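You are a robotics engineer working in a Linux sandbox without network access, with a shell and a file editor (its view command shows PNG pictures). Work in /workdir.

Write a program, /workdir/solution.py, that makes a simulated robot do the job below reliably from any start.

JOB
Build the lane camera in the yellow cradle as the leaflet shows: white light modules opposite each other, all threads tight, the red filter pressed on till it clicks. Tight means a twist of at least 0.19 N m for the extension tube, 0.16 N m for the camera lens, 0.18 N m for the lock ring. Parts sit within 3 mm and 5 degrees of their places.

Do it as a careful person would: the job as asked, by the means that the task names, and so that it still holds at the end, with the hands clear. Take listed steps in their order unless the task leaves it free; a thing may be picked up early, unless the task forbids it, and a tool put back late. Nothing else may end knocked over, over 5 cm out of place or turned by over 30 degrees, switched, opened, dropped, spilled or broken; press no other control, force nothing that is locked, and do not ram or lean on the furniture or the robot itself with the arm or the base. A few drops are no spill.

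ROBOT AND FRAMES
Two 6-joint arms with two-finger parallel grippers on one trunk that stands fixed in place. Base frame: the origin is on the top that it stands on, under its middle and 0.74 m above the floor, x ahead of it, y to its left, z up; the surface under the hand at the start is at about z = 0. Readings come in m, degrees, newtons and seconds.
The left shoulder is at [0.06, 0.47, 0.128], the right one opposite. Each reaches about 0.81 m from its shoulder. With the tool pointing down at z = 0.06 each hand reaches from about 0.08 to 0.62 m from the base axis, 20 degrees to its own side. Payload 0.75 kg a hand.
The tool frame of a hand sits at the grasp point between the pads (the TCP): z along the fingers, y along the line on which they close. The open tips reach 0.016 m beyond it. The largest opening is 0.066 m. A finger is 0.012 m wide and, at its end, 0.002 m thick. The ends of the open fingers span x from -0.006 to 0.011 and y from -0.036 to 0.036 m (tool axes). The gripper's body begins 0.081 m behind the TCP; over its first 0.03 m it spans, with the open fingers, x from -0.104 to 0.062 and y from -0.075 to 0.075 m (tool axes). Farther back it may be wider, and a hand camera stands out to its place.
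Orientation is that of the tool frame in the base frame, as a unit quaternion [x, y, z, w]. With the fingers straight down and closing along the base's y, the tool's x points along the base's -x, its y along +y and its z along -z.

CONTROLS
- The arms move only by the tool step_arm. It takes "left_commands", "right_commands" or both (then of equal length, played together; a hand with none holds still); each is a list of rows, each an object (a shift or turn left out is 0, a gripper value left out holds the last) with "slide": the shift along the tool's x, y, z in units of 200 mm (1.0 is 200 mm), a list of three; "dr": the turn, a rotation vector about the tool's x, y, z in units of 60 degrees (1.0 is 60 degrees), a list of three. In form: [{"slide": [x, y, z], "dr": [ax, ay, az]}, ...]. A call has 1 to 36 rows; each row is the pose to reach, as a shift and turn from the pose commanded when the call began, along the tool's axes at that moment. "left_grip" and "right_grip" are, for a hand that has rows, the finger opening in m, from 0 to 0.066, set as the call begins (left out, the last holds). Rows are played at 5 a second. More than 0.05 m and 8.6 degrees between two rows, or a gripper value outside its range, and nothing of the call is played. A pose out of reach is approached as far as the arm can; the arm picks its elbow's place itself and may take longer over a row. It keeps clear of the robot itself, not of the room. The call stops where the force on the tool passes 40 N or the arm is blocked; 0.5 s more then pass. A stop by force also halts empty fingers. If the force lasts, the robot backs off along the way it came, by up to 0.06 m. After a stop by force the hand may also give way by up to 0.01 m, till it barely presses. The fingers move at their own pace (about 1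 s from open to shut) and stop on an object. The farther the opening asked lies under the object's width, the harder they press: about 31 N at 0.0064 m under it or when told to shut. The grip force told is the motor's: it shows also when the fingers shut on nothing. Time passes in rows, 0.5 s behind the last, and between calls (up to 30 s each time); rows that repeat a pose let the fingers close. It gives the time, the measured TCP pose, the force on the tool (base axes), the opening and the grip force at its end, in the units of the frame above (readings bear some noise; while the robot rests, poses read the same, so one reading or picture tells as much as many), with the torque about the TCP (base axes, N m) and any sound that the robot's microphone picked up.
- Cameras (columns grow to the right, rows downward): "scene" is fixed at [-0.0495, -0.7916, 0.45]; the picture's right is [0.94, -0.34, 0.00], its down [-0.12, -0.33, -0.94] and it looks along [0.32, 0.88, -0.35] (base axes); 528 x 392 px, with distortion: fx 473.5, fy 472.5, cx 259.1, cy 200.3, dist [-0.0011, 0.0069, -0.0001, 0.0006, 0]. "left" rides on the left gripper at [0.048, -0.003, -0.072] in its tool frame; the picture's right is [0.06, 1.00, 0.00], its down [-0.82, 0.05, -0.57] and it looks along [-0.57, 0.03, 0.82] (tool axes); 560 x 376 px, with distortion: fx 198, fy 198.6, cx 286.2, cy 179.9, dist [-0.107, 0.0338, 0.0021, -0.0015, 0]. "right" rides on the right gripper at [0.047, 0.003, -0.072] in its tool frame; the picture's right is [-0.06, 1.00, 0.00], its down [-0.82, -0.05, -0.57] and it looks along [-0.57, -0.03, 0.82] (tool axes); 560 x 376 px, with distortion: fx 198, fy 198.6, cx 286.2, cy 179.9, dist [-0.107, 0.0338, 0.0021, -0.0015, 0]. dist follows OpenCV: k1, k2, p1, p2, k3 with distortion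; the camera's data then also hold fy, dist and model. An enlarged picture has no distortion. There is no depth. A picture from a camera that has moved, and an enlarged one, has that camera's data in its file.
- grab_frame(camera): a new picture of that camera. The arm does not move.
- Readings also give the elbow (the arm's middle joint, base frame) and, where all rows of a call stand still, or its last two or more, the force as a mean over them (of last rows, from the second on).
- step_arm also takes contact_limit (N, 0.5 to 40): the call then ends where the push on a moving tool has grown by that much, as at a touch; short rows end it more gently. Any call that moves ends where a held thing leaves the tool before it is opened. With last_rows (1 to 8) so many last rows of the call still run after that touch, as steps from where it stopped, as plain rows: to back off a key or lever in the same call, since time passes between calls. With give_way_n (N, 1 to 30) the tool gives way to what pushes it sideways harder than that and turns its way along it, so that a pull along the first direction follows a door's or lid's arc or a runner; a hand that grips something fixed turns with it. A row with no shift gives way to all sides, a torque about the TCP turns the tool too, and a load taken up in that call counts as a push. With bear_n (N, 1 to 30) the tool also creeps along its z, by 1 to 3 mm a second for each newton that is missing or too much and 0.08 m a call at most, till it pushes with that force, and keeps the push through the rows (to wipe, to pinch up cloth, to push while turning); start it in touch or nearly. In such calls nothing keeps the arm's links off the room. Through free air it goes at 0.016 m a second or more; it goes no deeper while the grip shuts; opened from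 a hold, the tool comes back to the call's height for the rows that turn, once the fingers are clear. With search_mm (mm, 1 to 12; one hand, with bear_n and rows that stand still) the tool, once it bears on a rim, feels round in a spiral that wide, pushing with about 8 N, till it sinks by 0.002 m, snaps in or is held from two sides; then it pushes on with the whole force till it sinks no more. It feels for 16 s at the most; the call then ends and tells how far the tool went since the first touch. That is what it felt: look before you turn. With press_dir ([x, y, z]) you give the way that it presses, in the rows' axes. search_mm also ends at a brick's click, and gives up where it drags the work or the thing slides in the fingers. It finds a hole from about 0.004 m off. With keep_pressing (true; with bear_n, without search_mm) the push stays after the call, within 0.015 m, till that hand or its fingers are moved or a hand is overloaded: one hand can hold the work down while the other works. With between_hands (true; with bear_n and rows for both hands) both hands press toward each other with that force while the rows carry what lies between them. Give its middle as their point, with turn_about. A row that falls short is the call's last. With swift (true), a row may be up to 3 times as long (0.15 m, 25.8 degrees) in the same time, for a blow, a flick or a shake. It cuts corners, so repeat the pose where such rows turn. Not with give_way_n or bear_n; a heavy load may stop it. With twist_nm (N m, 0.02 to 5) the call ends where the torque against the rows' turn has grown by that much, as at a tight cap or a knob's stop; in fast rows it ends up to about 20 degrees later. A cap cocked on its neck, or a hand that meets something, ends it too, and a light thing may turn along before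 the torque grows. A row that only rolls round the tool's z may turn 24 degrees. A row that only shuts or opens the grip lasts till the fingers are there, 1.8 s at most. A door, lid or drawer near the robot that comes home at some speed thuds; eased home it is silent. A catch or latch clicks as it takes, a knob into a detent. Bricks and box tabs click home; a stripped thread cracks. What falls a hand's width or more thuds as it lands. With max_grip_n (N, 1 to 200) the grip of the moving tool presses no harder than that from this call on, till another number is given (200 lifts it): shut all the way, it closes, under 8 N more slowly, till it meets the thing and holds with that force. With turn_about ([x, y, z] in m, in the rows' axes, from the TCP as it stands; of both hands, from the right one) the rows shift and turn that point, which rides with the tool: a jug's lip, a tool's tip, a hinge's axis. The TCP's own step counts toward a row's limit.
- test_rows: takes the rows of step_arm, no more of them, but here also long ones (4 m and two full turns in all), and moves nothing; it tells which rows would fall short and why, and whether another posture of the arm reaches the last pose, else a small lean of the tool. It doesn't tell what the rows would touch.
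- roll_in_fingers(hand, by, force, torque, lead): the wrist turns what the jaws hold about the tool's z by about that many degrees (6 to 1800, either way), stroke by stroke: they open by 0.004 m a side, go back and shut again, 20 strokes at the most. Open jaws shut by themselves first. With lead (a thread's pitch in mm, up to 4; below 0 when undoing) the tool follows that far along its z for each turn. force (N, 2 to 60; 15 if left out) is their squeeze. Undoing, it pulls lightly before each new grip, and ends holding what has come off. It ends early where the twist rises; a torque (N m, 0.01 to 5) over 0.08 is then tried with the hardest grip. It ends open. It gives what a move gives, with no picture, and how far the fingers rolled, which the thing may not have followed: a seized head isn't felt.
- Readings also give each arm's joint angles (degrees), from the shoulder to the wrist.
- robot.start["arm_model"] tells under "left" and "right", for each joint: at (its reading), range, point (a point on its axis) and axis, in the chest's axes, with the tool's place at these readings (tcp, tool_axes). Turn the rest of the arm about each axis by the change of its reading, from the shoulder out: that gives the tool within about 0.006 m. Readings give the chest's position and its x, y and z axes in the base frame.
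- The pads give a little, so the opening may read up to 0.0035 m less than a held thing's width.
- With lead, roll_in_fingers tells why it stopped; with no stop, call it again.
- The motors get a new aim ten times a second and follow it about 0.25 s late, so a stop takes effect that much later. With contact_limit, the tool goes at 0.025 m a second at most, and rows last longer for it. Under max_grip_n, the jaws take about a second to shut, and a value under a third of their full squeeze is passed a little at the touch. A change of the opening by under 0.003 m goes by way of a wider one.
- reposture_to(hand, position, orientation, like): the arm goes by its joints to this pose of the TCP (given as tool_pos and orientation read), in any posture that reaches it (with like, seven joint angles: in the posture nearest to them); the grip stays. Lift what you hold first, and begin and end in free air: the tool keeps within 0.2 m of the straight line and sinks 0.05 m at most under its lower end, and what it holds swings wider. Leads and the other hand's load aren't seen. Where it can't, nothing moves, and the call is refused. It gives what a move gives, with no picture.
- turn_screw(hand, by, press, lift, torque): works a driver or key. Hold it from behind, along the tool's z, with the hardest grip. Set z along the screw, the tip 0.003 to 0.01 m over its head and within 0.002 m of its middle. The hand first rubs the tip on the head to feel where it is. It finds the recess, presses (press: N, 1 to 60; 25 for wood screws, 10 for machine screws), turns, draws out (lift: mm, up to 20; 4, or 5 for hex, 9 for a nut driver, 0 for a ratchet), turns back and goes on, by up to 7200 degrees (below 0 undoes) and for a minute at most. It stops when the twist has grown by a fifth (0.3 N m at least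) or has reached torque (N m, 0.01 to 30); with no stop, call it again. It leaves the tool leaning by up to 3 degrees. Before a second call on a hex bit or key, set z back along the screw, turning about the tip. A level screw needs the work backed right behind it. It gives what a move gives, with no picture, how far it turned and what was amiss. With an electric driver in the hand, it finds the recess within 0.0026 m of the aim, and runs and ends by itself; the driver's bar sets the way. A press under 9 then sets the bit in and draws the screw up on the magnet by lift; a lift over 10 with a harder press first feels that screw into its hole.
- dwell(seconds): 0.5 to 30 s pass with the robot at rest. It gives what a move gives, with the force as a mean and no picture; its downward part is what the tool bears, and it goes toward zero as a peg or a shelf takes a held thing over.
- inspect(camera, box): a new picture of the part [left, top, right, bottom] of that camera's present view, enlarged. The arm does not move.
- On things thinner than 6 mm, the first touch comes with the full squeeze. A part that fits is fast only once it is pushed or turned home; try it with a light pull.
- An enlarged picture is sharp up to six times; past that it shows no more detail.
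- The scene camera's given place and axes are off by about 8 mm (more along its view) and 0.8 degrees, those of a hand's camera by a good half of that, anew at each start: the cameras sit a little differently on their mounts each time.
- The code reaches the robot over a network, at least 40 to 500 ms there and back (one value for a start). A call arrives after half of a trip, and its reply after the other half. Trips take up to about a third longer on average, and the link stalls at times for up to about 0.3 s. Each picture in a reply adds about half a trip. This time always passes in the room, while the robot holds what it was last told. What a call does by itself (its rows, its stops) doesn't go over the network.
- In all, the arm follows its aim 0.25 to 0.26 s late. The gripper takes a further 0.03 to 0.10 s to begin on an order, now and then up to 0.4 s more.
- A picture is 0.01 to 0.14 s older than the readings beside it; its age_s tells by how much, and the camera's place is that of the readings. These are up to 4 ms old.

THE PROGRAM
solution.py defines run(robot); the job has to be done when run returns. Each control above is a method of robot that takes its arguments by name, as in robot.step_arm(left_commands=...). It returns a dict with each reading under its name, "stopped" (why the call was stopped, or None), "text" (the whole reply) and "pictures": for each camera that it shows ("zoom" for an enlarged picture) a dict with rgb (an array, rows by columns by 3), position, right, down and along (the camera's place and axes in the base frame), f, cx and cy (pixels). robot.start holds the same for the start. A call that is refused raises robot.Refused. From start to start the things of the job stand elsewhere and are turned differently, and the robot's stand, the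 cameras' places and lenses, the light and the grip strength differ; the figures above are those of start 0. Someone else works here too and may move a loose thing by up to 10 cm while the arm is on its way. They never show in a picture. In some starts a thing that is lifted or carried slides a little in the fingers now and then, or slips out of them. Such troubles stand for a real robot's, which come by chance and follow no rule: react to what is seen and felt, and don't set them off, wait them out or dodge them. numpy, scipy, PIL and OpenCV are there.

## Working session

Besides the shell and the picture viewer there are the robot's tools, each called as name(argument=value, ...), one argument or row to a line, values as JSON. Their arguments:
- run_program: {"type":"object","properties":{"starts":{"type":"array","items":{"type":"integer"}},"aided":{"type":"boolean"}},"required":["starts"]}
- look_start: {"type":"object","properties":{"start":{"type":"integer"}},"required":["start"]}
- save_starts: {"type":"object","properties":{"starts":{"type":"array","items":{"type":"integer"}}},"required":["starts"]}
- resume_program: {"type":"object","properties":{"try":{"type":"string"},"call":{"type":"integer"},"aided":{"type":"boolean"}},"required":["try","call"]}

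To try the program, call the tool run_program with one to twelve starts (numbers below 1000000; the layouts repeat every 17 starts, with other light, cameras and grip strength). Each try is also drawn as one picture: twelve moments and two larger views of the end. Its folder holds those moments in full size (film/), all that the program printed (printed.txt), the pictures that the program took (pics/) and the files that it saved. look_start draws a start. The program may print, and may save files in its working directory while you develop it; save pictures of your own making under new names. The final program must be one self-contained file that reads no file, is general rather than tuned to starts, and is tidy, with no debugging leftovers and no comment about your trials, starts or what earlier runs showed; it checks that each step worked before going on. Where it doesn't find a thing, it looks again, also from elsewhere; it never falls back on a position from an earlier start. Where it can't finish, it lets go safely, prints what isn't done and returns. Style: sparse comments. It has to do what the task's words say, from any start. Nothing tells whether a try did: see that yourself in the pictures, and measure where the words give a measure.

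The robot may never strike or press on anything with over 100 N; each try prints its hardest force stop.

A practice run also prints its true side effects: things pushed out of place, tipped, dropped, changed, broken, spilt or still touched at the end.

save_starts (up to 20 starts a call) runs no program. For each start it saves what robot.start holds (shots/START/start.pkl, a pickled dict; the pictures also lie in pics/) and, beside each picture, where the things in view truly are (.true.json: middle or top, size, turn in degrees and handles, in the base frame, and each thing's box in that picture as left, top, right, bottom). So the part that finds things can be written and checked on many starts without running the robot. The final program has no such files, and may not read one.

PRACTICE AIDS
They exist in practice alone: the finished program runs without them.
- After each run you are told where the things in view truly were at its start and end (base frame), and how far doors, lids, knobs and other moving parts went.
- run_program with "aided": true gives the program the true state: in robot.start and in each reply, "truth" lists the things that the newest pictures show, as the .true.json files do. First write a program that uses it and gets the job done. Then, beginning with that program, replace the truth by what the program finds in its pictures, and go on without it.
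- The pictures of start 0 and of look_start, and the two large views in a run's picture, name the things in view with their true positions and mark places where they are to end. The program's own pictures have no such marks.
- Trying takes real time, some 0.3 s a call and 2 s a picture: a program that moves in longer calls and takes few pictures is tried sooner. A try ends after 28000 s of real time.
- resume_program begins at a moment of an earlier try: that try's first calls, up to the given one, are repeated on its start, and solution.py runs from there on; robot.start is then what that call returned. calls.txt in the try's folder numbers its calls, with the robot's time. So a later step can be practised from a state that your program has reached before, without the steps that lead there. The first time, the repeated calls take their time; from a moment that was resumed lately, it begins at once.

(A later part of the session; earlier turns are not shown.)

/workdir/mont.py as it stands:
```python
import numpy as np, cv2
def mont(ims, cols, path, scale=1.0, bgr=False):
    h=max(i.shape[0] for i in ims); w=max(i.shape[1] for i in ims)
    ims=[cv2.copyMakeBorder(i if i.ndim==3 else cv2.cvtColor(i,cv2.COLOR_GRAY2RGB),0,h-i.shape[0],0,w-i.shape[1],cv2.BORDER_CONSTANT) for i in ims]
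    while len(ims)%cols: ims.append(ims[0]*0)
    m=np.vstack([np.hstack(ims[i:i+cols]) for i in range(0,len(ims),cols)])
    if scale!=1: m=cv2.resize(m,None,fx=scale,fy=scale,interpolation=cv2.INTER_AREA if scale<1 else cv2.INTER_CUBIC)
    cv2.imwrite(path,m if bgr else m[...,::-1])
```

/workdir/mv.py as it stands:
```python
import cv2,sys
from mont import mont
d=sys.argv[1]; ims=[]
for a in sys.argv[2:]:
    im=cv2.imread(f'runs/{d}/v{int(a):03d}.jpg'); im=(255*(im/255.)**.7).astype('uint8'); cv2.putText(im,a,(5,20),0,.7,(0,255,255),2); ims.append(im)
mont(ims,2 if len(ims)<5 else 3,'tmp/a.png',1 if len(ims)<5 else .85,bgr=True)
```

run_program(
  starts=[102,103,104,105,106,107,108,109,110,111,112,114],
  aided=true,
)

```text
start 102: the program ran to its end; ended at 623 s after 485 calls; force stops 0; side effects: none; picture: runs/022_start102/film.png
truly, at the start (base frame, m): camera body middle [0.483, 0.348, 0.026], turned 133.0 degrees; ring light housing middle [0.165, 0.059, 0.014], turned 48.0 degrees; white light module middle [0.241, -0.155, 0.011], turned 133.0 degrees; red light module middle [0.349, -0.285, 0.015], turned 12.0 degrees; red light module middle [0.495, -0.248, 0.011], turned -52.0 degrees; white light module middle [0.427, -0.252, 0.011], turned 177.0 degrees; red light module middle [0.145, -0.22, 0.011], turned 122.0 degrees; red light module middle [0.466, -0.293, 0.011], turned -37.0 degrees; window cover middle [0.364, -0.118, 0.008], turned -109.0 degrees; extension tube middle [0.276, 0.398, 0.012], turned -90.0 degrees; camera lens middle [0.414, 0.133, 0.044], turned 90.0 degrees; lock ring middle [0.139, 0.306, 0.007], turned -162.0 degrees; red filter middle [0.368, 0.388, 0.009], turned -73.0 degrees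; optics holder middle [0.32, 0.28, 0.005], turned -90.0 degrees; leaflet middle [0.584, 0.04, 0.133], turned -91.0 degrees; module holder middle [0.3, -0.26, 0.005], turned -90.0 degrees
truly, at the end (base frame, m): camera body middle [0.491, 0.377, 0.026], turned -15.0 degrees; ring light housing middle [0.165, 0.059, 0.014], turned 48.0 degrees; white light module middle [0.229, -0.149, 0.011], turned 143.0 degrees; red light module middle [0.14, -0.103, 0.011], turned 34.0 degrees; red light module middle [0.495, -0.248, 0.011], turned -52.0 degrees; white light module middle [0.424, -0.237, 0.011], turned 170.0 degrees; red light module middle [0.209, -0.075, 0.01], turned -179.0 degrees; red light module middle [0.466, -0.293, 0.011], turned -37.0 degrees; window cover middle [0.364, -0.118, 0.008], turned -109.0 degrees; extension tube middle [0.269, 0.167, 0.012], turned -108.0 degrees; camera lens middle [0.414, 0.133, 0.044], turned 90.0 degrees; lock ring middle [0.139, 0.306, 0.007], turned -162.0 degrees; red filter middle [0.37, 0.376, 0.009], turned 161.0 degrees; steel nest pin middle [0.246, -0.436, 0.041], turned -90.0 degrees; steel nest pin middle [0.3, -0.436, 0.041], turned -90.0 degrees; steel nest pin middle [0.3, -0.49, 0.041], turned -90.0 degrees
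OK red 119
OK tube 52
OK white 52
OK body 61
Looking again: there is no room to stand the red light module up
Looking again: there is no room to stand the red light module up
Trying again: the red light module is not where it was
FAILED red there is no room to stand the red light module up
OK filter 58
OK white 51
The camera is built.
cpu 42

start 103: the program ran to its end; ended at 735 s after 483 calls; force stops 0; side effects: none; picture: runs/022_start103/film.png
truly, at the start (base frame, m): camera body middle [0.203, 0.154, 0.026], turned -50.0 degrees; ring light housing middle [0.091, -0.152, 0.014], turned 83.0 degrees; white light module middle [0.156, -0.343, 0.011], turned 74.0 degrees; red light module middle [0.174, 0.033, 0.011], turned -110.0 degrees; white light module middle [0.214, -0.065, 0.011], turned 61.0 degrees; red light module middle [0.438, -0.273, 0.011], turned 133.0 degrees; red light module middle [0.378, -0.223, 0.011], turned 132.0 degrees; window cover middle [0.337, -0.108, 0.008], turned -94.0 degrees; extension tube middle [0.378, 0.042, 0.012], turned -160.0 degrees; camera lens middle [0.383, 0.175, 0.044], turned -66.0 degrees; lock ring middle [0.131, -0.023, 0.007], turned -2.0 degrees; red filter middle [0.099, 0.184, 0.009], turned -152.0 degrees; module holder middle [0.25, -0.26, 0.005], turned -90.0 degrees; leaflet middle [0.543, 0.027, 0.133], turned -92.0 degrees; optics holder middle [0.27, 0.28, 0.005], turned -90.0 degrees; brass datum pin middle [0.304, -0.436, 0.041], turned -90.0 degrees
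truly, at the end (base frame, m): camera body middle [0.203, 0.154, 0.026], turned -50.0 degrees; ring light housing middle [0.108, -0.15, 0.014], turned 83.0 degrees; white light module middle [0.357, -0.173, 0.01], turned -69.0 degrees; red light module middle [0.497, -0.359, 0.011], turned 47.0 degrees; red light module middle [0.174, 0.033, 0.011], turned -110.0 degrees; white light module middle [0.217, -0.059, 0.01], turned 159.0 degrees; red light module middle [0.438, -0.273, 0.011], turned 133.0 degrees; red light module middle [0.422, -0.346, 0.011], turned 61.0 degrees; window cover middle [0.337, -0.108, 0.008], turned -94.0 degrees; camera lens middle [0.383, 0.175, 0.044], turned -66.0 degrees; lock ring middle [0.106, 0.091, 0.007], turned -62.0 degrees; red filter middle [0.099, 0.184, 0.009], turned -152.0 degrees; steel nest pin middle [0.196, -0.436, 0.041], turned -90.0 degrees; steel nest pin middle [0.25, -0.436, 0.041], turned -90.0 degrees; module holder middle [0.25, -0.26, 0.005], turned -90.0 degrees; brass datum pin middle [0.304, -0.436, 0.041], turned -90.0 degrees
Trying again: the red light module is not where it was
OK red 188
OK housing 56
Looking again: there is no room to stand the white light module up
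Looking again: there is no room to stand the white light module up
FAILED white there is no room to stand the white light module up
OK tube 68
OK red 122
OK ring 74
Looking again: there is no room to stand the white light module up
Looking again: there is no room to stand the white light module up
FAILED white there is no room to stand the white light module up
The camera is built.
cpu 44

start 104: the program ran to its end; ended at 796 s after 577 calls; force stops 0; side effects: none; picture: runs/022_start104/film.png
truly, at the start (base frame, m): camera body middle [0.201, 0.118, 0.026], turned 95.0 degrees; ring light housing middle [0.201, -0.062, 0.014], turned -91.0 degrees; white light module middle [0.572, -0.168, 0.011], turned 53.0 degrees; red light module middle [0.06, -0.067, 0.011], turned -35.0 degrees; red light module middle [0.47, -0.225, 0.011], turned -82.0 degrees; white light module middle [0.434, -0.141, 0.011], turned 124.0 degrees; red light module middle [0.189, -0.192, 0.011], turned 122.0 degrees; red light module middle [0.135, -0.25, 0.011], turned -17.0 degrees; window cover middle [0.399, -0.016, 0.008], turned -139.0 degrees; extension tube middle [0.251, 0.053, 0.013], turned -164.0 degrees; camera lens middle [0.38, 0.166, 0.044], turned -27.0 degrees; lock ring middle [0.274, 0.248, 0.007], turned -83.0 degrees; red filter middle [0.16, 0.329, 0.009], turned 22.0 degrees; module holder middle [0.3, -0.21, 0.005], turned -90.0 degrees; optics holder middle [0.32, 0.33, 0.005], turned -90.0 degrees; leaflet middle [0.59, 0.158, 0.133], turned -90.0 degrees
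truly, at the end (base frame, m): camera body middle [0.201, 0.118, 0.026], turned 95.0 degrees; ring light housing middle [0.178, -0.06, 0.014], turned -90.0 degrees; white light module middle [0.313, -0.106, 0.011], turned 102.0 degrees; red light module middle [0.47, -0.225, 0.011], turned -82.0 degrees; white light module middle [0.394, -0.186, 0.011], turned 148.0 degrees; red light module middle [0.135, -0.25, 0.011], turned -17.0 degrees; window cover middle [0.399, -0.016, 0.008], turned -139.0 degrees; extension tube middle [0.104, 0.075, 0.012], turned -88.0 degrees; camera lens middle [0.39, 0.207, 0.044], turned -2.0 degrees; lock ring middle [0.274, 0.248, 0.007], turned -83.0 degrees; red filter middle [0.422, 0.416, 0.009], turned 95.0 degrees; steel nest pin middle [0.246, -0.386, 0.041], turned -90.0 degrees; steel nest pin middle [0.3, -0.44, 0.041], turned -90.0 degrees; steel nest pin middle [0.3, -0.386, 0.041], turned -90.0 degrees; steel nest pin middle [0.246, -0.494, 0.041], turned -90.0 degrees; steel nest pin middle [0.3, -0.494, 0.041], turned -90.0 degrees
Trying again: out of reach
Trying again: out of reach
Trying again: not to be seen
OK red 241
OK housing 51
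OK white 73
OK tube 103
OK red 58
OK lens 60
Looking again: there is no room to stand the white light module up
OK white 56
OK filter 66
The camera is built.
cpu 47

start 105: the program ran to its end; ended at 1021 s after 671 calls; force stops 0; side effects: none; picture: runs/022_start105/film.png
truly, at the start (base frame, m): camera body middle [0.258, 0.193, 0.026], turned 5.0 degrees; ring light housing middle [0.197, -0.049, 0.014], turned -92.0 degrees; red light module middle [0.081, 0.056, 0.011], turned 91.0 degrees; red light module middle [0.403, -0.167, 0.011], turned 83.0 degrees; white light module middle [0.095, -0.09, 0.011], turned -47.0 degrees; red light module middle [0.12, 0.057, 0.011], turned 165.0 degrees; red light module middle [0.375, 0.089, 0.011], turned 147.0 degrees; window cover middle [0.335, -0.068, 0.008], turned -87.0 degrees; extension tube middle [0.148, 0.158, 0.012], turned -98.0 degrees; camera lens middle [0.242, 0.372, 0.024], turned -141.0 degrees; lock ring middle [0.078, 0.154, 0.007], turned 128.0 degrees; red filter middle [0.264, 0.262, 0.009], turned -169.0 degrees; leaflet middle [0.521, 0.084, 0.133], turned -88.0 degrees; module holder middle [0.25, -0.21, 0.005], turned -90.0 degrees; optics holder middle [0.271, 0.33, 0.005], turned -90.0 degrees; brass datum pin middle [0.304, -0.386, 0.041], turned -90.0 degrees
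truly, at the end (base frame, m): camera body middle [0.258, 0.193, 0.026], turned 5.0 degrees; ring light housing middle [0.197, -0.049, 0.014], turned -92.0 degrees; white light module middle [0.132, -0.221, 0.011], turned 133.0 degrees; red light module middle [0.385, -0.258, 0.011], turned 19.0 degrees; red light module middle [0.403, -0.167, 0.011], turned 83.0 degrees; red light module middle [0.47, -0.287, 0.011], turned 167.0 degrees; red light module middle [0.375, 0.089, 0.011], turned 147.0 degrees; window cover middle [0.335, -0.068, 0.008], turned -87.0 degrees; extension tube middle [0.143, 0.104, 0.012], turned -122.0 degrees; lock ring middle [0.078, 0.154, 0.007], turned 128.0 degrees; steel nest pin middle [0.25, -0.44, 0.041], turned -90.0 degrees; steel nest pin middle [0.25, -0.386, 0.041], turned -90.0 degrees; steel nest pin middle [0.196, -0.386, 0.041], turned -90.0 degrees; optics holder middle [0.271, 0.33, 0.005], turned -90.0 degrees; brass datum pin middle [0.304, -0.386, 0.041], turned -90.0 degrees; steel nest pin middle [0.25, -0.494, 0.041], turned -90.0 degrees
OK red 79
OK tube 59
Trying again: not to be seen
Trying again: not to be seen
Looking again: stop
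Looking again: stop
FAILED white stop
Trying again: not to be seen
OK filter 191
OK red 98
The camera is built.
cpu 84

start 106: the program ran to its end; ended at 899 s after 617 calls; force stops 0; side effects: none; picture: runs/022_start106/film.png
truly, at the start (base frame, m): camera body middle [0.113, 0.184, 0.026], turned 17.0 degrees; ring light housing middle [0.166, -0.075, 0.014], turned -179.0 degrees; white light module middle [0.422, 0.136, 0.011], turned 81.0 degrees; red light module middle [0.427, -0.063, 0.011], turned -65.0 degrees; red light module middle [0.102, 0.109, 0.011], turned 169.0 degrees; white light module middle [0.385, 0.061, 0.011], turned 97.0 degrees; red light module middle [0.399, -0.294, 0.011], turned -141.0 degrees; red light module middle [0.145, -0.165, 0.011], turned 76.0 degrees; window cover middle [0.332, -0.08, 0.008], turned 99.0 degrees; lock ring middle [0.282, 0.43, 0.007], turned -13.0 degrees; red filter middle [0.566, 0.363, 0.009], turned -48.0 degrees; optics holder middle [0.32, 0.33, 0.005], turned -90.0 degrees; module holder middle [0.3, -0.21, 0.005], turned -90.0 degrees; leaflet middle [0.573, 0.095, 0.133], turned -96.0 degrees; brass datum pin middle [0.354, -0.386, 0.041], turned -90.0 degrees; steel nest pin middle [0.3, -0.386, 0.041], turned -90.0 degrees
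truly, at the end (base frame, m): 
Looking again: there is no room to stand the red light module up
OK red 148
OK tube 60
Looking again: there is no room to stand the white light module up
Looking again: there is no room to stand the white light module up
FAILED white there is no room to stand the white light module up
OK body 54
Trying again: not to be seen
OK red 276
OK cover 59
Looking again: there is no room to stand the white light module up
OK white 83
OK filter 93
The camera is built.
cpu 54

start 107: the program ran to its end; ended at 1235 s after 890 calls; force stops 0; side effects: none; picture: runs/022_start107/film.png
truly, at the start (base frame, m): camera body middle [0.385, 0.183, 0.026], turned 22.0 degrees; ring light housing middle [0.142, -0.053, 0.014], turned -91.0 degrees; red light module middle [0.368, -0.242, 0.011], turned -78.0 degrees; red light module middle [0.109, -0.284, 0.011], turned 135.0 degrees; white light module middle [0.335, 0.098, 0.011], turned 40.0 degrees; red light module middle [0.415, -0.273, 0.011], turned 38.0 degrees; red light module middle [0.261, -0.372, 0.011], turned -171.0 degrees; window cover middle [0.339, -0.1, 0.008], turned -86.0 degrees; extension tube middle [0.252, 0.384, 0.012], turned 104.0 degrees; camera lens middle [0.268, 0.154, 0.044], turned -151.0 degrees; lock ring middle [0.096, 0.115, 0.007], turned -22.0 degrees; red filter middle [0.348, 0.013, 0.009], turned 51.0 degrees; leaflet middle [0.539, 0.03, 0.133], turned -90.0 degrees; optics holder middle [0.27, 0.28, 0.005], turned -90.0 degrees; module holder middle [0.25, -0.26, 0.005], turned -90.0 degrees; brass datum pin middle [0.304, -0.436, 0.041], turned -90.0 degrees
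truly, at the end (base frame, m): camera body middle [0.385, 0.183, 0.026], turned 22.0 degrees; ring light housing middle [0.142, -0.053, 0.014], turned -91.0 degrees; white light module middle [0.412, -0.342, 0.01], turned -93.0 degrees; red light module middle [0.49, -0.36, 0.011], turned -167.0 degrees; red light module middle [0.109, -0.284, 0.011], turned 135.0 degrees; white light module middle [0.475, 0.372, 0.011], turned -26.0 degrees; red light module middle [0.415, -0.273, 0.011], turned 38.0 degrees; red light module middle [0.221, -0.151, 0.011], turned -125.0 degrees; window cover middle [0.342, -0.12, 0.008], turned -99.0 degrees; extension tube middle [0.401, 0.373, 0.012], turned 133.0 degrees; camera lens middle [0.268, 0.154, 0.044], turned -151.0 degrees; lock ring middle [0.115, 0.119, 0.007], turned -2.0 degrees; red filter middle [0.352, 0.017, 0.009], turned 55.0 degrees; steel nest pin middle [0.196, -0.436, 0.041], turned -90.0 degrees; steel nest pin middle [0.25, -0.436, 0.041], turned -90.0 degrees; brass datum pin middle [0.304, -0.436, 0.041], turned -90.0 degrees
Trying again: the red light module is not where it was
OK red 179
OK cover 55
OK white 63
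OK ring 63
Trying again: the red light module needs another hold
Looking again: there is no room to stand the red light module up
Trying again: not to be seen
OK red 279
Trying again: the extension tube needs another hold
Trying again: the extension tube needs another hold
Looking again: there is no room to hand the extension tube over
OK tube 95
Trying again: still out of reach
Trying again: still out of reach
Trying again: the white light module has slipped in the fingers
Looking again: there is no room to stand the white light module up
Looking again: stop
FAILED white stop
The camera is built.
cpu 69

start 108: the program ran to its end; ended at 1116 s after 786 calls; force stops 0; side effects: none; picture: runs/022_start108/film.png
truly, at the start (base frame, m): camera body middle [0.215, 0.107, 0.026], turned -89.0 degrees; ring light housing middle [0.112, 0.171, 0.014], turned 6.0 degrees; white light module middle [0.11, 0.055, 0.011], turned -51.0 degrees; red light module middle [0.452, 0.024, 0.011], turned -88.0 degrees; red light module middle [0.122, -0.095, 0.011], turned -124.0 degrees; white light module middle [0.216, 0.167, 0.011], turned 137.0 degrees; red light module middle [0.189, -0.123, 0.011], turned 97.0 degrees; red light module middle [0.268, 0.378, 0.011], turned 55.0 degrees; window cover middle [0.398, 0.122, 0.008], turned 94.0 degrees; extension tube middle [0.393, 0.459, 0.012], turned -108.0 degrees; camera lens middle [0.172, 0.284, 0.044], turned -97.0 degrees; lock ring middle [0.302, 0.173, 0.007], turned -91.0 degrees; red filter middle [0.239, 0.226, 0.009], turned 43.0 degrees; nest base middle [0.31, -0.5, 0.024], turned -90.0 degrees; leaflet middle [0.589, -0.5, 0.133], turned -90.0 degrees; steel nest pin middle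 [0.354, -0.294, 0.041], turned -90.0 degrees
truly, at the end (base frame, m): camera body middle [0.236, 0.104, 0.026], turned -60.0 degrees; ring light housing middle [0.112, 0.171, 0.014], turned 6.0 degrees; white light module middle [0.11, 0.055, 0.011], turned -51.0 degrees; red light module middle [0.452, 0.024, 0.011], turned -88.0 degrees; red light module middle [0.007, -0.074, 0.011], turned -117.0 degrees; white light module middle [0.415, 0.254, 0.011], turned 172.0 degrees; red light module middle [0.189, -0.123, 0.011], turned 97.0 degrees; red light module middle [0.415, 0.374, 0.011], turned -124.0 degrees; window cover middle [0.37, 0.191, 0.014], turned 90.0 degrees; extension tube middle [0.393, 0.459, 0.012], turned -108.0 degrees; camera lens middle [0.161, -0.013, 0.044], turned -109.0 degrees; lock ring middle [0.302, 0.173, 0.007], turned -91.0 degrees; red filter middle [0.239, 0.226, 0.009], turned 43.0 degrees; steel nest pin middle [0.246, -0.294, 0.041], turned -90.0 degrees; steel nest pin middle [0.3, -0.294, 0.041], turned -90.0 degrees; nest base middle [0.31, -0.5, 0.024], turned -90.0 degrees
Trying again: not to be seen
OK red 200
OK lens 59
OK white 43
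Trying again: the camera body has shifted in the fingers
OK body 68
Trying again: the hand does not get to the red light module
Trying again: the hand does not get to the red light module
Trying again: the hand does not get to the red light module
Trying again: the hand does not get to the red light module
Looking again: stop
Looking again: stop
FAILED red stop
Trying again: not to be seen
Trying again: not to be seen
Looking again: stop
Looking again: stop
FAILED cover stop
The camera is built.
cpu 91

start 109: the program ran to its end; ended at 1400 s after 805 calls; force stops 1, the hardest at 40 N; side effects: light module on the floor; picture: runs/022_start109/film.png
truly, at the start (base frame, m): camera body middle [0.277, 0.133, 0.026], turned 127.0 degrees; ring light housing middle [0.196, -0.164, 0.014], turned 6.0 degrees; white light module middle [0.187, 0.016, 0.011], turned -14.0 degrees; red light module middle [0.466, -0.166, 0.011], turned 103.0 degrees; red light module middle [0.086, -0.341, 0.011], turned 108.0 degrees; white light module middle [0.191, -0.031, 0.011], turned 134.0 degrees; red light module middle [0.075, -0.29, 0.011], turned -32.0 degrees; red light module middle [0.167, -0.315, 0.011], turned 158.0 degrees; window cover middle [0.356, -0.154, 0.008], turned 51.0 degrees; extension tube middle [0.382, 0.127, 0.012], turned 62.0 degrees; camera lens middle [0.357, 0.321, 0.044], turned 142.0 degrees; lock ring middle [0.122, -0.045, 0.007], turned -68.0 degrees; red filter middle [0.395, -0.015, 0.009], turned 76.0 degrees; module holder middle [0.3, -0.31, 0.005], turned -90.0 degrees; optics holder middle [0.32, 0.23, 0.005], turned -90.0 degrees; brass datum pin middle [0.354, -0.486, 0.041], turned -90.0 degrees
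truly, at the end (base frame, m): camera body middle [0.277, 0.133, 0.026], turned 127.0 degrees; ring light housing middle [0.196, -0.164, 0.014], turned 6.0 degrees; white light module middle [0.365, -0.184, 0.011], turned -63.0 degrees; red light module middle [0.466, -0.166, 0.011], turned 103.0 degrees; red light module middle [0.13, 0.104, 0.011], turned 62.0 degrees; white light module middle [0.191, -0.031, 0.011], turned 134.0 degrees; red light module middle [0.426, -0.242, 0.011], turned 158.0 degrees; window cover middle [0.479, -0.363, 0.008], turned 8.0 degrees; extension tube middle [0.414, 0.116, 0.012], turned 180.0 degrees; camera lens middle [0.357, 0.321, 0.044], turned 142.0 degrees; lock ring middle [0.122, -0.045, 0.007], turned -68.0 degrees; red filter middle [0.395, -0.015, 0.009], turned 76.0 degrees; steel nest pin middle [0.246, -0.486, 0.041], turned -90.0 degrees; steel nest pin middle [0.3, -0.486, 0.041], turned -90.0 degrees; brass datum pin middle [0.354, -0.486, 0.041], turned -90.0 degrees; steel nest pin middle [0.3, -0.54, 0.041], turned -90.0 degrees
Trying again: stopped in row 26 (right hand): the force on the tool passed its limit at 40 N (the readings are from after the stop); the commanded pose is now the measured one
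Looking again: there is no room to stand the red light module up
Trying again: the red light module is not where it was
OK red 256
OK cover 65
OK white 138
OK tube 102
Trying again: not to be seen
Trying again: not to be seen
Looking again: stop
OK red 752
The camera is built.
cpu 88

start 110: the program ran to its end; ended at 1076 s after 682 calls; force stops 0; side effects: none; picture: runs/022_start110/film.png
truly, at the start (base frame, m): camera body middle [0.437, 0.057, 0.026], turned 21.0 degrees; ring light housing middle [0.153, 0.167, 0.014], turned 54.0 degrees; white light module middle [0.133, -0.164, 0.011], turned 176.0 degrees; red light module middle [0.377, -0.29, 0.011], turned -80.0 degrees; red light module middle [0.233, 0.019, 0.011], turned 161.0 degrees; white light module middle [0.19, 0.06, 0.011], turned 8.0 degrees; red light module middle [0.176, -0.27, 0.011], turned 163.0 degrees; red light module middle [0.096, -0.084, 0.011], turned -24.0 degrees; window cover middle [0.328, -0.075, 0.008], turned -94.0 degrees; extension tube middle [0.439, 0.239, 0.012], turned 130.0 degrees; camera lens middle [0.229, 0.409, 0.044], turned -148.0 degrees; lock ring middle [0.302, 0.211, 0.007], turned -74.0 degrees; red filter middle [0.301, 0.391, 0.009], turned 95.0 degrees; module holder middle [0.3, -0.21, 0.005], turned -90.0 degrees; optics holder middle [0.32, 0.33, 0.005], turned -90.0 degrees; leaflet middle [0.589, 0.08, 0.133], turned -90.0 degrees
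truly, at the end (base frame, m): camera body middle [0.415, 0.157, 0.026], turned 46.0 degrees; ring light housing middle [0.144, 0.126, 0.014], turned 54.0 degrees; white light module middle [0.102, -0.134, 0.011], turned 1.0 degrees; red light module middle [0.377, -0.29, 0.011], turned -80.0 degrees; red light module middle [0.433, -0.221, 0.011], turned -111.0 degrees; white light module middle [0.159, -0.056, 0.011], turned 4.0 degrees; red light module middle [0.176, -0.27, 0.011], turned 163.0 degrees; red light module middle [0.495, -0.278, 0.011], turned 83.0 degrees; window cover middle [0.329, -0.073, 0.008], turned -93.0 degrees; extension tube middle [0.439, 0.239, 0.012], turned 130.0 degrees; camera lens middle [0.229, 0.409, 0.044], turned -148.0 degrees; lock ring middle [0.302, 0.211, 0.007], turned -74.0 degrees; red filter middle [0.483, 0.41, 0.009], turned 137.0 degrees; steel nest pin middle [0.246, -0.386, 0.041], turned -90.0 degrees; steel nest pin middle [0.3, -0.386, 0.041], turned -90.0 degrees; steel nest pin middle [0.3, -0.44, 0.041], turned -90.0 degrees
Trying again: out of reach
Looking again: there is no room to stand the red light module up
Trying again: the red light module is not where it was
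OK red 332
OK filter 62
OK white 175
OK housing 62
OK red 143
OK body 79
OK white 129
The camera is built.
cpu 50

start 111: the program ran to its end; ended at 747 s after 570 calls; force stops 0; side effects: none; picture: runs/022_start111/film.png
truly, at the start (base frame, m): camera body middle [0.404, 0.146, 0.026], turned 34.0 degrees; ring light housing middle [0.144, -0.159, 0.014], turned -48.0 degrees; white light module middle [0.221, -0.052, 0.011], turned -130.0 degrees; red light module middle [0.322, 0.08, 0.011], turned -173.0 degrees; red light module middle [0.434, -0.367, 0.011], turned 172.0 degrees; white light module middle [0.162, -0.34, 0.011], turned 90.0 degrees; red light module middle [0.288, -0.155, 0.011], turned -174.0 degrees; red light module middle [0.508, -0.277, 0.011], turned 50.0 degrees; window cover middle [0.413, -0.155, 0.008], turned -87.0 degrees; extension tube middle [0.311, 0.344, 0.012], turned 47.0 degrees; camera lens middle [0.126, 0.0, 0.044], turned -75.0 degrees; lock ring middle [0.408, 0.022, 0.007], turned -171.0 degrees; red filter middle [0.222, 0.057, 0.009], turned -22.0 degrees; leaflet middle [0.6, -0.001, 0.133], turned -89.0 degrees; optics holder middle [0.32, 0.23, 0.005], turned -90.0 degrees; module holder middle [0.3, -0.31, 0.005], turned -90.0 degrees
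truly, at the end (base frame, m): 
OK red 51
OK housing 45
Trying again: the white light module is not where it was
Trying again: the white light module is not where it was
OK white 166
OK tube 53
OK red 116
OK lens 68
OK white 120
OK filter 50
The camera is built.
cpu 47

start 112: the program ran to its end; ended at 713 s after 436 calls; force stops 0; side effects: none; picture: runs/022_start112/film.png
truly, at the start (base frame, m): camera body middle [0.247, 0.243, 0.026], turned 45.0 degrees; ring light housing middle [0.119, 0.189, 0.014], turned 66.0 degrees; white light module middle [0.317, -0.114, 0.011], turned -143.0 degrees; red light module middle [0.256, -0.069, 0.011], turned 46.0 degrees; red light module middle [0.445, -0.029, 0.011], turned -118.0 degrees; white light module middle [0.346, -0.316, 0.011], turned 141.0 degrees; red light module middle [0.081, -0.143, 0.011], turned -85.0 degrees; red light module middle [0.251, -0.022, 0.011], turned 103.0 degrees; window cover middle [0.405, 0.19, 0.008], turned 11.0 degrees; extension tube middle [0.394, -0.017, 0.012], turned 67.0 degrees; camera lens middle [0.123, 0.338, 0.044], turned -85.0 degrees; lock ring middle [0.189, 0.06, 0.007], turned 85.0 degrees; red filter middle [0.41, 0.09, 0.009], turned -112.0 degrees; module holder middle [0.3, -0.21, 0.005], turned -90.0 degrees; optics holder middle [0.32, 0.33, 0.005], turned -90.0 degrees; leaflet middle [0.589, 0.08, 0.133], turned -90.0 degrees
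truly, at the end (base frame, m): camera body middle [0.487, 0.419, 0.026], turned 90.0 degrees; ring light housing middle [0.119, 0.189, 0.014], turned 66.0 degrees; white light module middle [0.298, -0.129, 0.01], turned 128.0 degrees; red light module middle [0.479, -0.269, 0.011], turned -17.0 degrees; red light module middle [0.445, -0.029, 0.011], turned -118.0 degrees; white light module middle [0.493, -0.361, 0.011], turned 84.0 degrees; red light module middle [0.133, -0.119, 0.011], turned -94.0 degrees; red light module middle [0.251, -0.022, 0.011], turned 103.0 degrees; window cover middle [0.4, 0.209, 0.008], turned 10.0 degrees; extension tube middle [0.394, -0.017, 0.012], turned 67.0 degrees; camera lens middle [0.123, 0.338, 0.044], turned -85.0 degrees; lock ring middle [0.161, 0.028, 0.007], turned 89.0 degrees; red filter middle [0.266, 0.207, 0.009], turned -136.0 degrees; steel nest pin middle [0.246, -0.386, 0.041], turned -90.0 degrees; steel nest pin middle [0.3, -0.44, 0.041], turned -90.0 degrees; steel nest pin middle [0.3, -0.386, 0.041], turned -90.0 degrees
OK red 62
OK body 72
Looking again: there is no room to stand the white light module up
Looking again: there is no room to stand the white light module up
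FAILED white there is no room to stand the white light module up
Trying again: the lock ring has slipped in the fingers
Trying again: the lock ring is not where it was
OK ring 110
OK red 73
OK filter 66
OK white 96
OK cover 69
The camera is built.
cpu 40

start 114: the program ran to its end; ended at 924 s after 619 calls; force stops 0; side effects: none; picture: runs/022_start114/film.png
truly, at the start (base frame, m): camera body middle [0.161, 0.093, 0.026], turned 1.0 degrees; ring light housing middle [0.14, -0.034, 0.014], turned 122.0 degrees; white light module middle [0.491, -0.307, 0.011], turned -44.0 degrees; red light module middle [0.276, -0.174, 0.011], turned -154.0 degrees; red light module middle [0.429, -0.21, 0.011], turned -29.0 degrees; white light module middle [0.437, -0.372, 0.011], turned -60.0 degrees; red light module middle [0.291, -0.111, 0.011], turned 56.0 degrees; red light module middle [0.203, -0.198, 0.011], turned 67.0 degrees; window cover middle [0.391, -0.098, 0.008], turned 91.0 degrees; camera lens middle [0.367, 0.154, 0.044], turned -55.0 degrees; lock ring middle [0.304, 0.402, 0.007], turned 85.0 degrees; red filter middle [0.28, -0.064, 0.009], turned -6.0 degrees; module holder middle [0.3, -0.26, 0.005], turned -90.0 degrees; optics holder middle [0.32, 0.28, 0.005], turned -90.0 degrees; leaflet middle [0.589, 0.058, 0.133], turned -93.0 degrees; brass datum pin middle [0.354, -0.436, 0.041], turned -90.0 degrees
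truly, at the end (base frame, m): camera body middle [0.161, 0.093, 0.026], turned 1.0 degrees; ring light housing middle [0.14, -0.034, 0.014], turned 122.0 degrees; white light module middle [0.49, -0.265, 0.011], turned -158.0 degrees; red light module middle [0.237, -0.14, 0.011], turned -2.0 degrees; red light module middle [0.429, -0.21, 0.011], turned -29.0 degrees; white light module middle [0.428, -0.279, 0.011], turned -30.0 degrees; red light module middle [0.291, -0.111, 0.011], turned 56.0 degrees; red light module middle [0.159, -0.167, 0.011], turned 94.0 degrees; window cover middle [0.4, -0.114, 0.008], turned 89.0 degrees; extension tube middle [0.467, 0.365, 0.012], turned 166.0 degrees; camera lens middle [0.406, 0.159, 0.044], turned -117.0 degrees; lock ring middle [0.304, 0.402, 0.007], turned 85.0 degrees; red filter middle [0.473, -0.37, 0.009], turned -61.0 degrees; steel nest pin middle [0.246, -0.436, 0.041], turned -90.0 degrees; steel nest pin middle [0.3, -0.436, 0.041], turned -90.0 degrees; steel nest pin middle [0.3, -0.49, 0.041], turned -90.0 degrees
Trying again: the red light module is not where it was
OK red 176
OK cover 54
Trying again: the white light module is not where it was
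OK white 132
OK filter 58
OK red 52
OK tube 64
Trying again: the white light module is not where it was
Trying again: the white light module is not where it was
OK white 168
OK lens 131
The camera is built.
cpu 52
```

```bash
cd /workdir && cp tmp/solution_021.py solution.py && cat runs/022_*/printed.txt | grep -c '^OK'; grep -H FAILED runs/022_*/printed.txt; du -sh runs/022_start102; grep -v 'settle x\|^    c[0-9]' runs/022_start102/log.txt | sed -n '/^DROP red/,/RESULT/p' | cut -c1-200 | tail -42
```

```text
75
runs/022_start102/printed.txt:FAILED red there is no room to stand the red light module up
runs/022_start103/printed.txt:FAILED white there is no room to stand the white light module up
runs/022_start103/printed.txt:FAILED white there is no room to stand the white light module up
runs/022_start105/printed.txt:FAILED white stop
runs/022_start106/printed.txt:FAILED white there is no room to stand the white light module up
runs/022_start107/printed.txt:FAILED white stop
runs/022_start108/printed.txt:FAILED red stop
runs/022_start108/printed.txt:FAILED cover stop
runs/022_start112/printed.txt:FAILED white there is no room to stand the white light module up
118M	runs/022_start102
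t=441 c336 RELOCATE red[ 192.4 -232.8   10.8] 
t=441 c336 LAY_READY red[ 192.4 -232.8   10.8] 
t=441 c336 PICK red[ 192.4 -232.8   10.8] right cost0.5 [92.  0. -8.]
  look 137 r red 0.56 [-1.1 -2.2 -3.1 10.6  0.3]  TRUE [0.198, -0.223] z-0.001 yaw-89 tilt90
  look 138 r red 0.48 [-0.3  0.  -0.3  0.3 -0.1]  TRUE [0.198, -0.223] z-0.001 yaw-89 tilt90
  look 139 r red 0.40 [0. 0. 0. 0. 0.]  TRUE [0.198, -0.223] z-0.001 yaw-89 tilt90
  look 140 r red 0.40 [-0.3  0.6  0.2 -0.  -0. ]  TRUE [0.198, -0.223] z-0.001 yaw-89 tilt90
!!!! pick Retry('the red light module is not where it was')
t=453 c344 SEEK_ON_STACK red[ 190.7 -234.3    7.6]
t=453 c344 SEEK red[ 190.7 -234.3    7.6]
  look 141 r cradle 0.75 
   id 142 at [ 330.3 -408.7] 94: white 0.15 up=1.0
   id 143 at [ 190.3 -224.5] 38: red 0.55 up=0.1
t=458 c349 RELOCATE red[ 190.9 -233.2    5.7] 
t=458 c349 LAY_READY red[ 190.9 -233.2    5.7] 
t=458 c349 PICK red[ 190.9 -233.2    5.7] right cost0.8 [90.  0.  0.]
  look 144 r red 0.54 [ 0.2 -0.6  0.5  2.8  0.1]  TRUE [0.198, -0.223] z-0.001 yaw-89 tilt90
  look 145 r red 0.45 [0. 0. 0. 0. 0.]  TRUE [0.198, -0.223] z-0.001 yaw-89 tilt90
  look 146 r red 0.48 [ 0.3  0.  -0.1  0.4 -0.1]  TRUE [0.198, -0.223] z-0.001 yaw-89 tilt90
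  look 147 r red 0.38 [0. 0. 0. 0. 0.]  TRUE [0.198, -0.223] z-0.001 yaw-89 tilt90
  look 148 r red 0.51 [ 0.1 -0.1 -0.4  0.9  0. ]  TRUE [0.198, -0.223] z-0.001 yaw-89 tilt90
  look 149 r red 0.51 [-2.3 -0.   2.   0.1 -8.9]  TRUE [0.201, -0.224] z0.016 yaw-88 tilt90
t=471 c362 SET_DOWN right   
  look 150 r red 0.44 
  look 151 r red 0.72 [-1.5 -0.1  1.6  0.1 -5.4]  TRUE [0.209, -0.073] z0.021 yaw-179 tilt90
  look 152 r red 0.75 [ 0.1 -0.  -0.4 -0.  -0.3]  TRUE [0.212, -0.075] z-0.004 yaw-180 tilt90
t=483 c370 RELOCATE red[194.4 -75.7   6.3] 
t=483 c370 LAY_READY red[194.4 -75.7   6.3] 
t=483 c370 PICK red[194.4 -75.7   6.3] right cost0.5 [-1.  0.  0.]
  look 153 r red 0.52 [-0.7 -0.3 -0.1 -0.1 -5.9]  TRUE [0.212, -0.075] z-0.004 yaw-180 tilt90
  look 154 r red 0.49 [-0.2 -0.8  0.3  0.  -0.4]  TRUE [0.212, -0.075] z-0.004 yaw-180 tilt90
  look 155 r red 0.41 [0. 0. 0. 0. 0.]  TRUE [0.212, -0.075] z-0.004 yaw-180 tilt90
  look 156 r red 0.49 [-0.8  0.2  0.3 -0.  -0.6]  TRUE [0.212, -0.075] z-0.004 yaw-180 tilt90
  look 157 r red 0.77 [ -3.2  -0.    3.5   0.1 -13.7]  TRUE [0.211, -0.076] z0.011 yaw-179 tilt91
t=500 c385 SET_DOWN right   
  look 158 r red 0.80 
  look 159 r red 0.72 [-0.1 -0.1  0.2  0.  -0.1]  TRUE [0.21, -0.074] z0.025 yaw-180 tilt89
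  look 160 r red 0.75 [ 0.4 -1.1  0.3  0.  -0.1]  TRUE [0.209, -0.075] z-0.004 yaw-179 tilt90
t=510 c393 RELOCATE red[191.7 -76.6   5.6] 
t=510 c393 LAY_READY red[191.7 -76.6   5.6] 
!!!! lay_ready Impossible('there is no room to stand the red light module up')
RESULT FAILED red there is no room to stand the red light module up
```

```bash
cd /workdir && python3 mv.py 022_start102 137 139 144 149 151 153 157 160 143 2>&1 | tail -1; python3 mv.py 022_start102 137 139 144 149 151 153 157 160 155; cat dev.py
```

```text
TypeError: unsupported operand type(s) for /: 'NoneType' and 'float'
import pickle, glob, json, sys
for f in sorted(glob.glob('/workdir/src/[a-z]_*.py')):
    exec(compile(open(f).read(), f, 'exec'))
from mont import mont
np.set_printoptions(precision=2, suppress=True, linewidth=200)
def overlay(view, items, k=1, col=(0,255,0), img=None):
    im = cv2.resize(view.rgb, None, fx=k, fy=k, interpolation=cv2.INTER_CUBIC) if img is None else img
    for i,(shape,T) in enumerate(items):
        X,uv,n,_ = visible_edges(view, shape, T, items[:i]+items[i+1:])
        for p in uv:
            q=((p+0.5)*k-0.5)*16
            cv2.circle(im,(int(q[0]),int(q[1])),14,col,-1,cv2.LINE_AA,4)
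    return im
NAMES={'camera body':'body','extension tube':'tube','camera lens':'lens','ring light housing':'housing','red light module':'red','white light module':'white','window cover':'cover','lock ring':'ring','red filter':'filter'}
def truth_items(things):
    out={}
    for t in things:
        if t['name'] in NAMES and t['tilt']<3:
            out[(NAMES[t['name']],round(t['centre'][0],2),round(t['centre'][1],2))]=frame([*t['centre'][:2],t['foot_top_z'][0]],rotz(np.radians(t['yaw'])))
    return out
SC=np.array([1e3,1e3,1e3,57.3,57.3,57.3])

def unpack(d):
    rgb=cv2.imdecode(d['png'],1); R=d['T'][:3,:3]
    v=View(dict(rgb=rgb,f=d['f'][0],fy=d['f'][1],cx=d['c'][0],cy=d['c'][1],dist=d['dist'],position=d['T'][:3,3],right=R[:,0],down=R[:,1],along=R[:,2]))
    v.clear=np.unpackbits(d['clear'])[:v.h*v.w].reshape(v.h,v.w)>0
    return v
def lview(l):
    v=unpack(l['view']); v.tool=inv(v.T)@l['tool']; v.jaws=l['width']; return v
def looks(d): return [l for l in pickle.load(open(f'runs/{d}/data.pkl','rb'))[1] if l['what']=='look']
```

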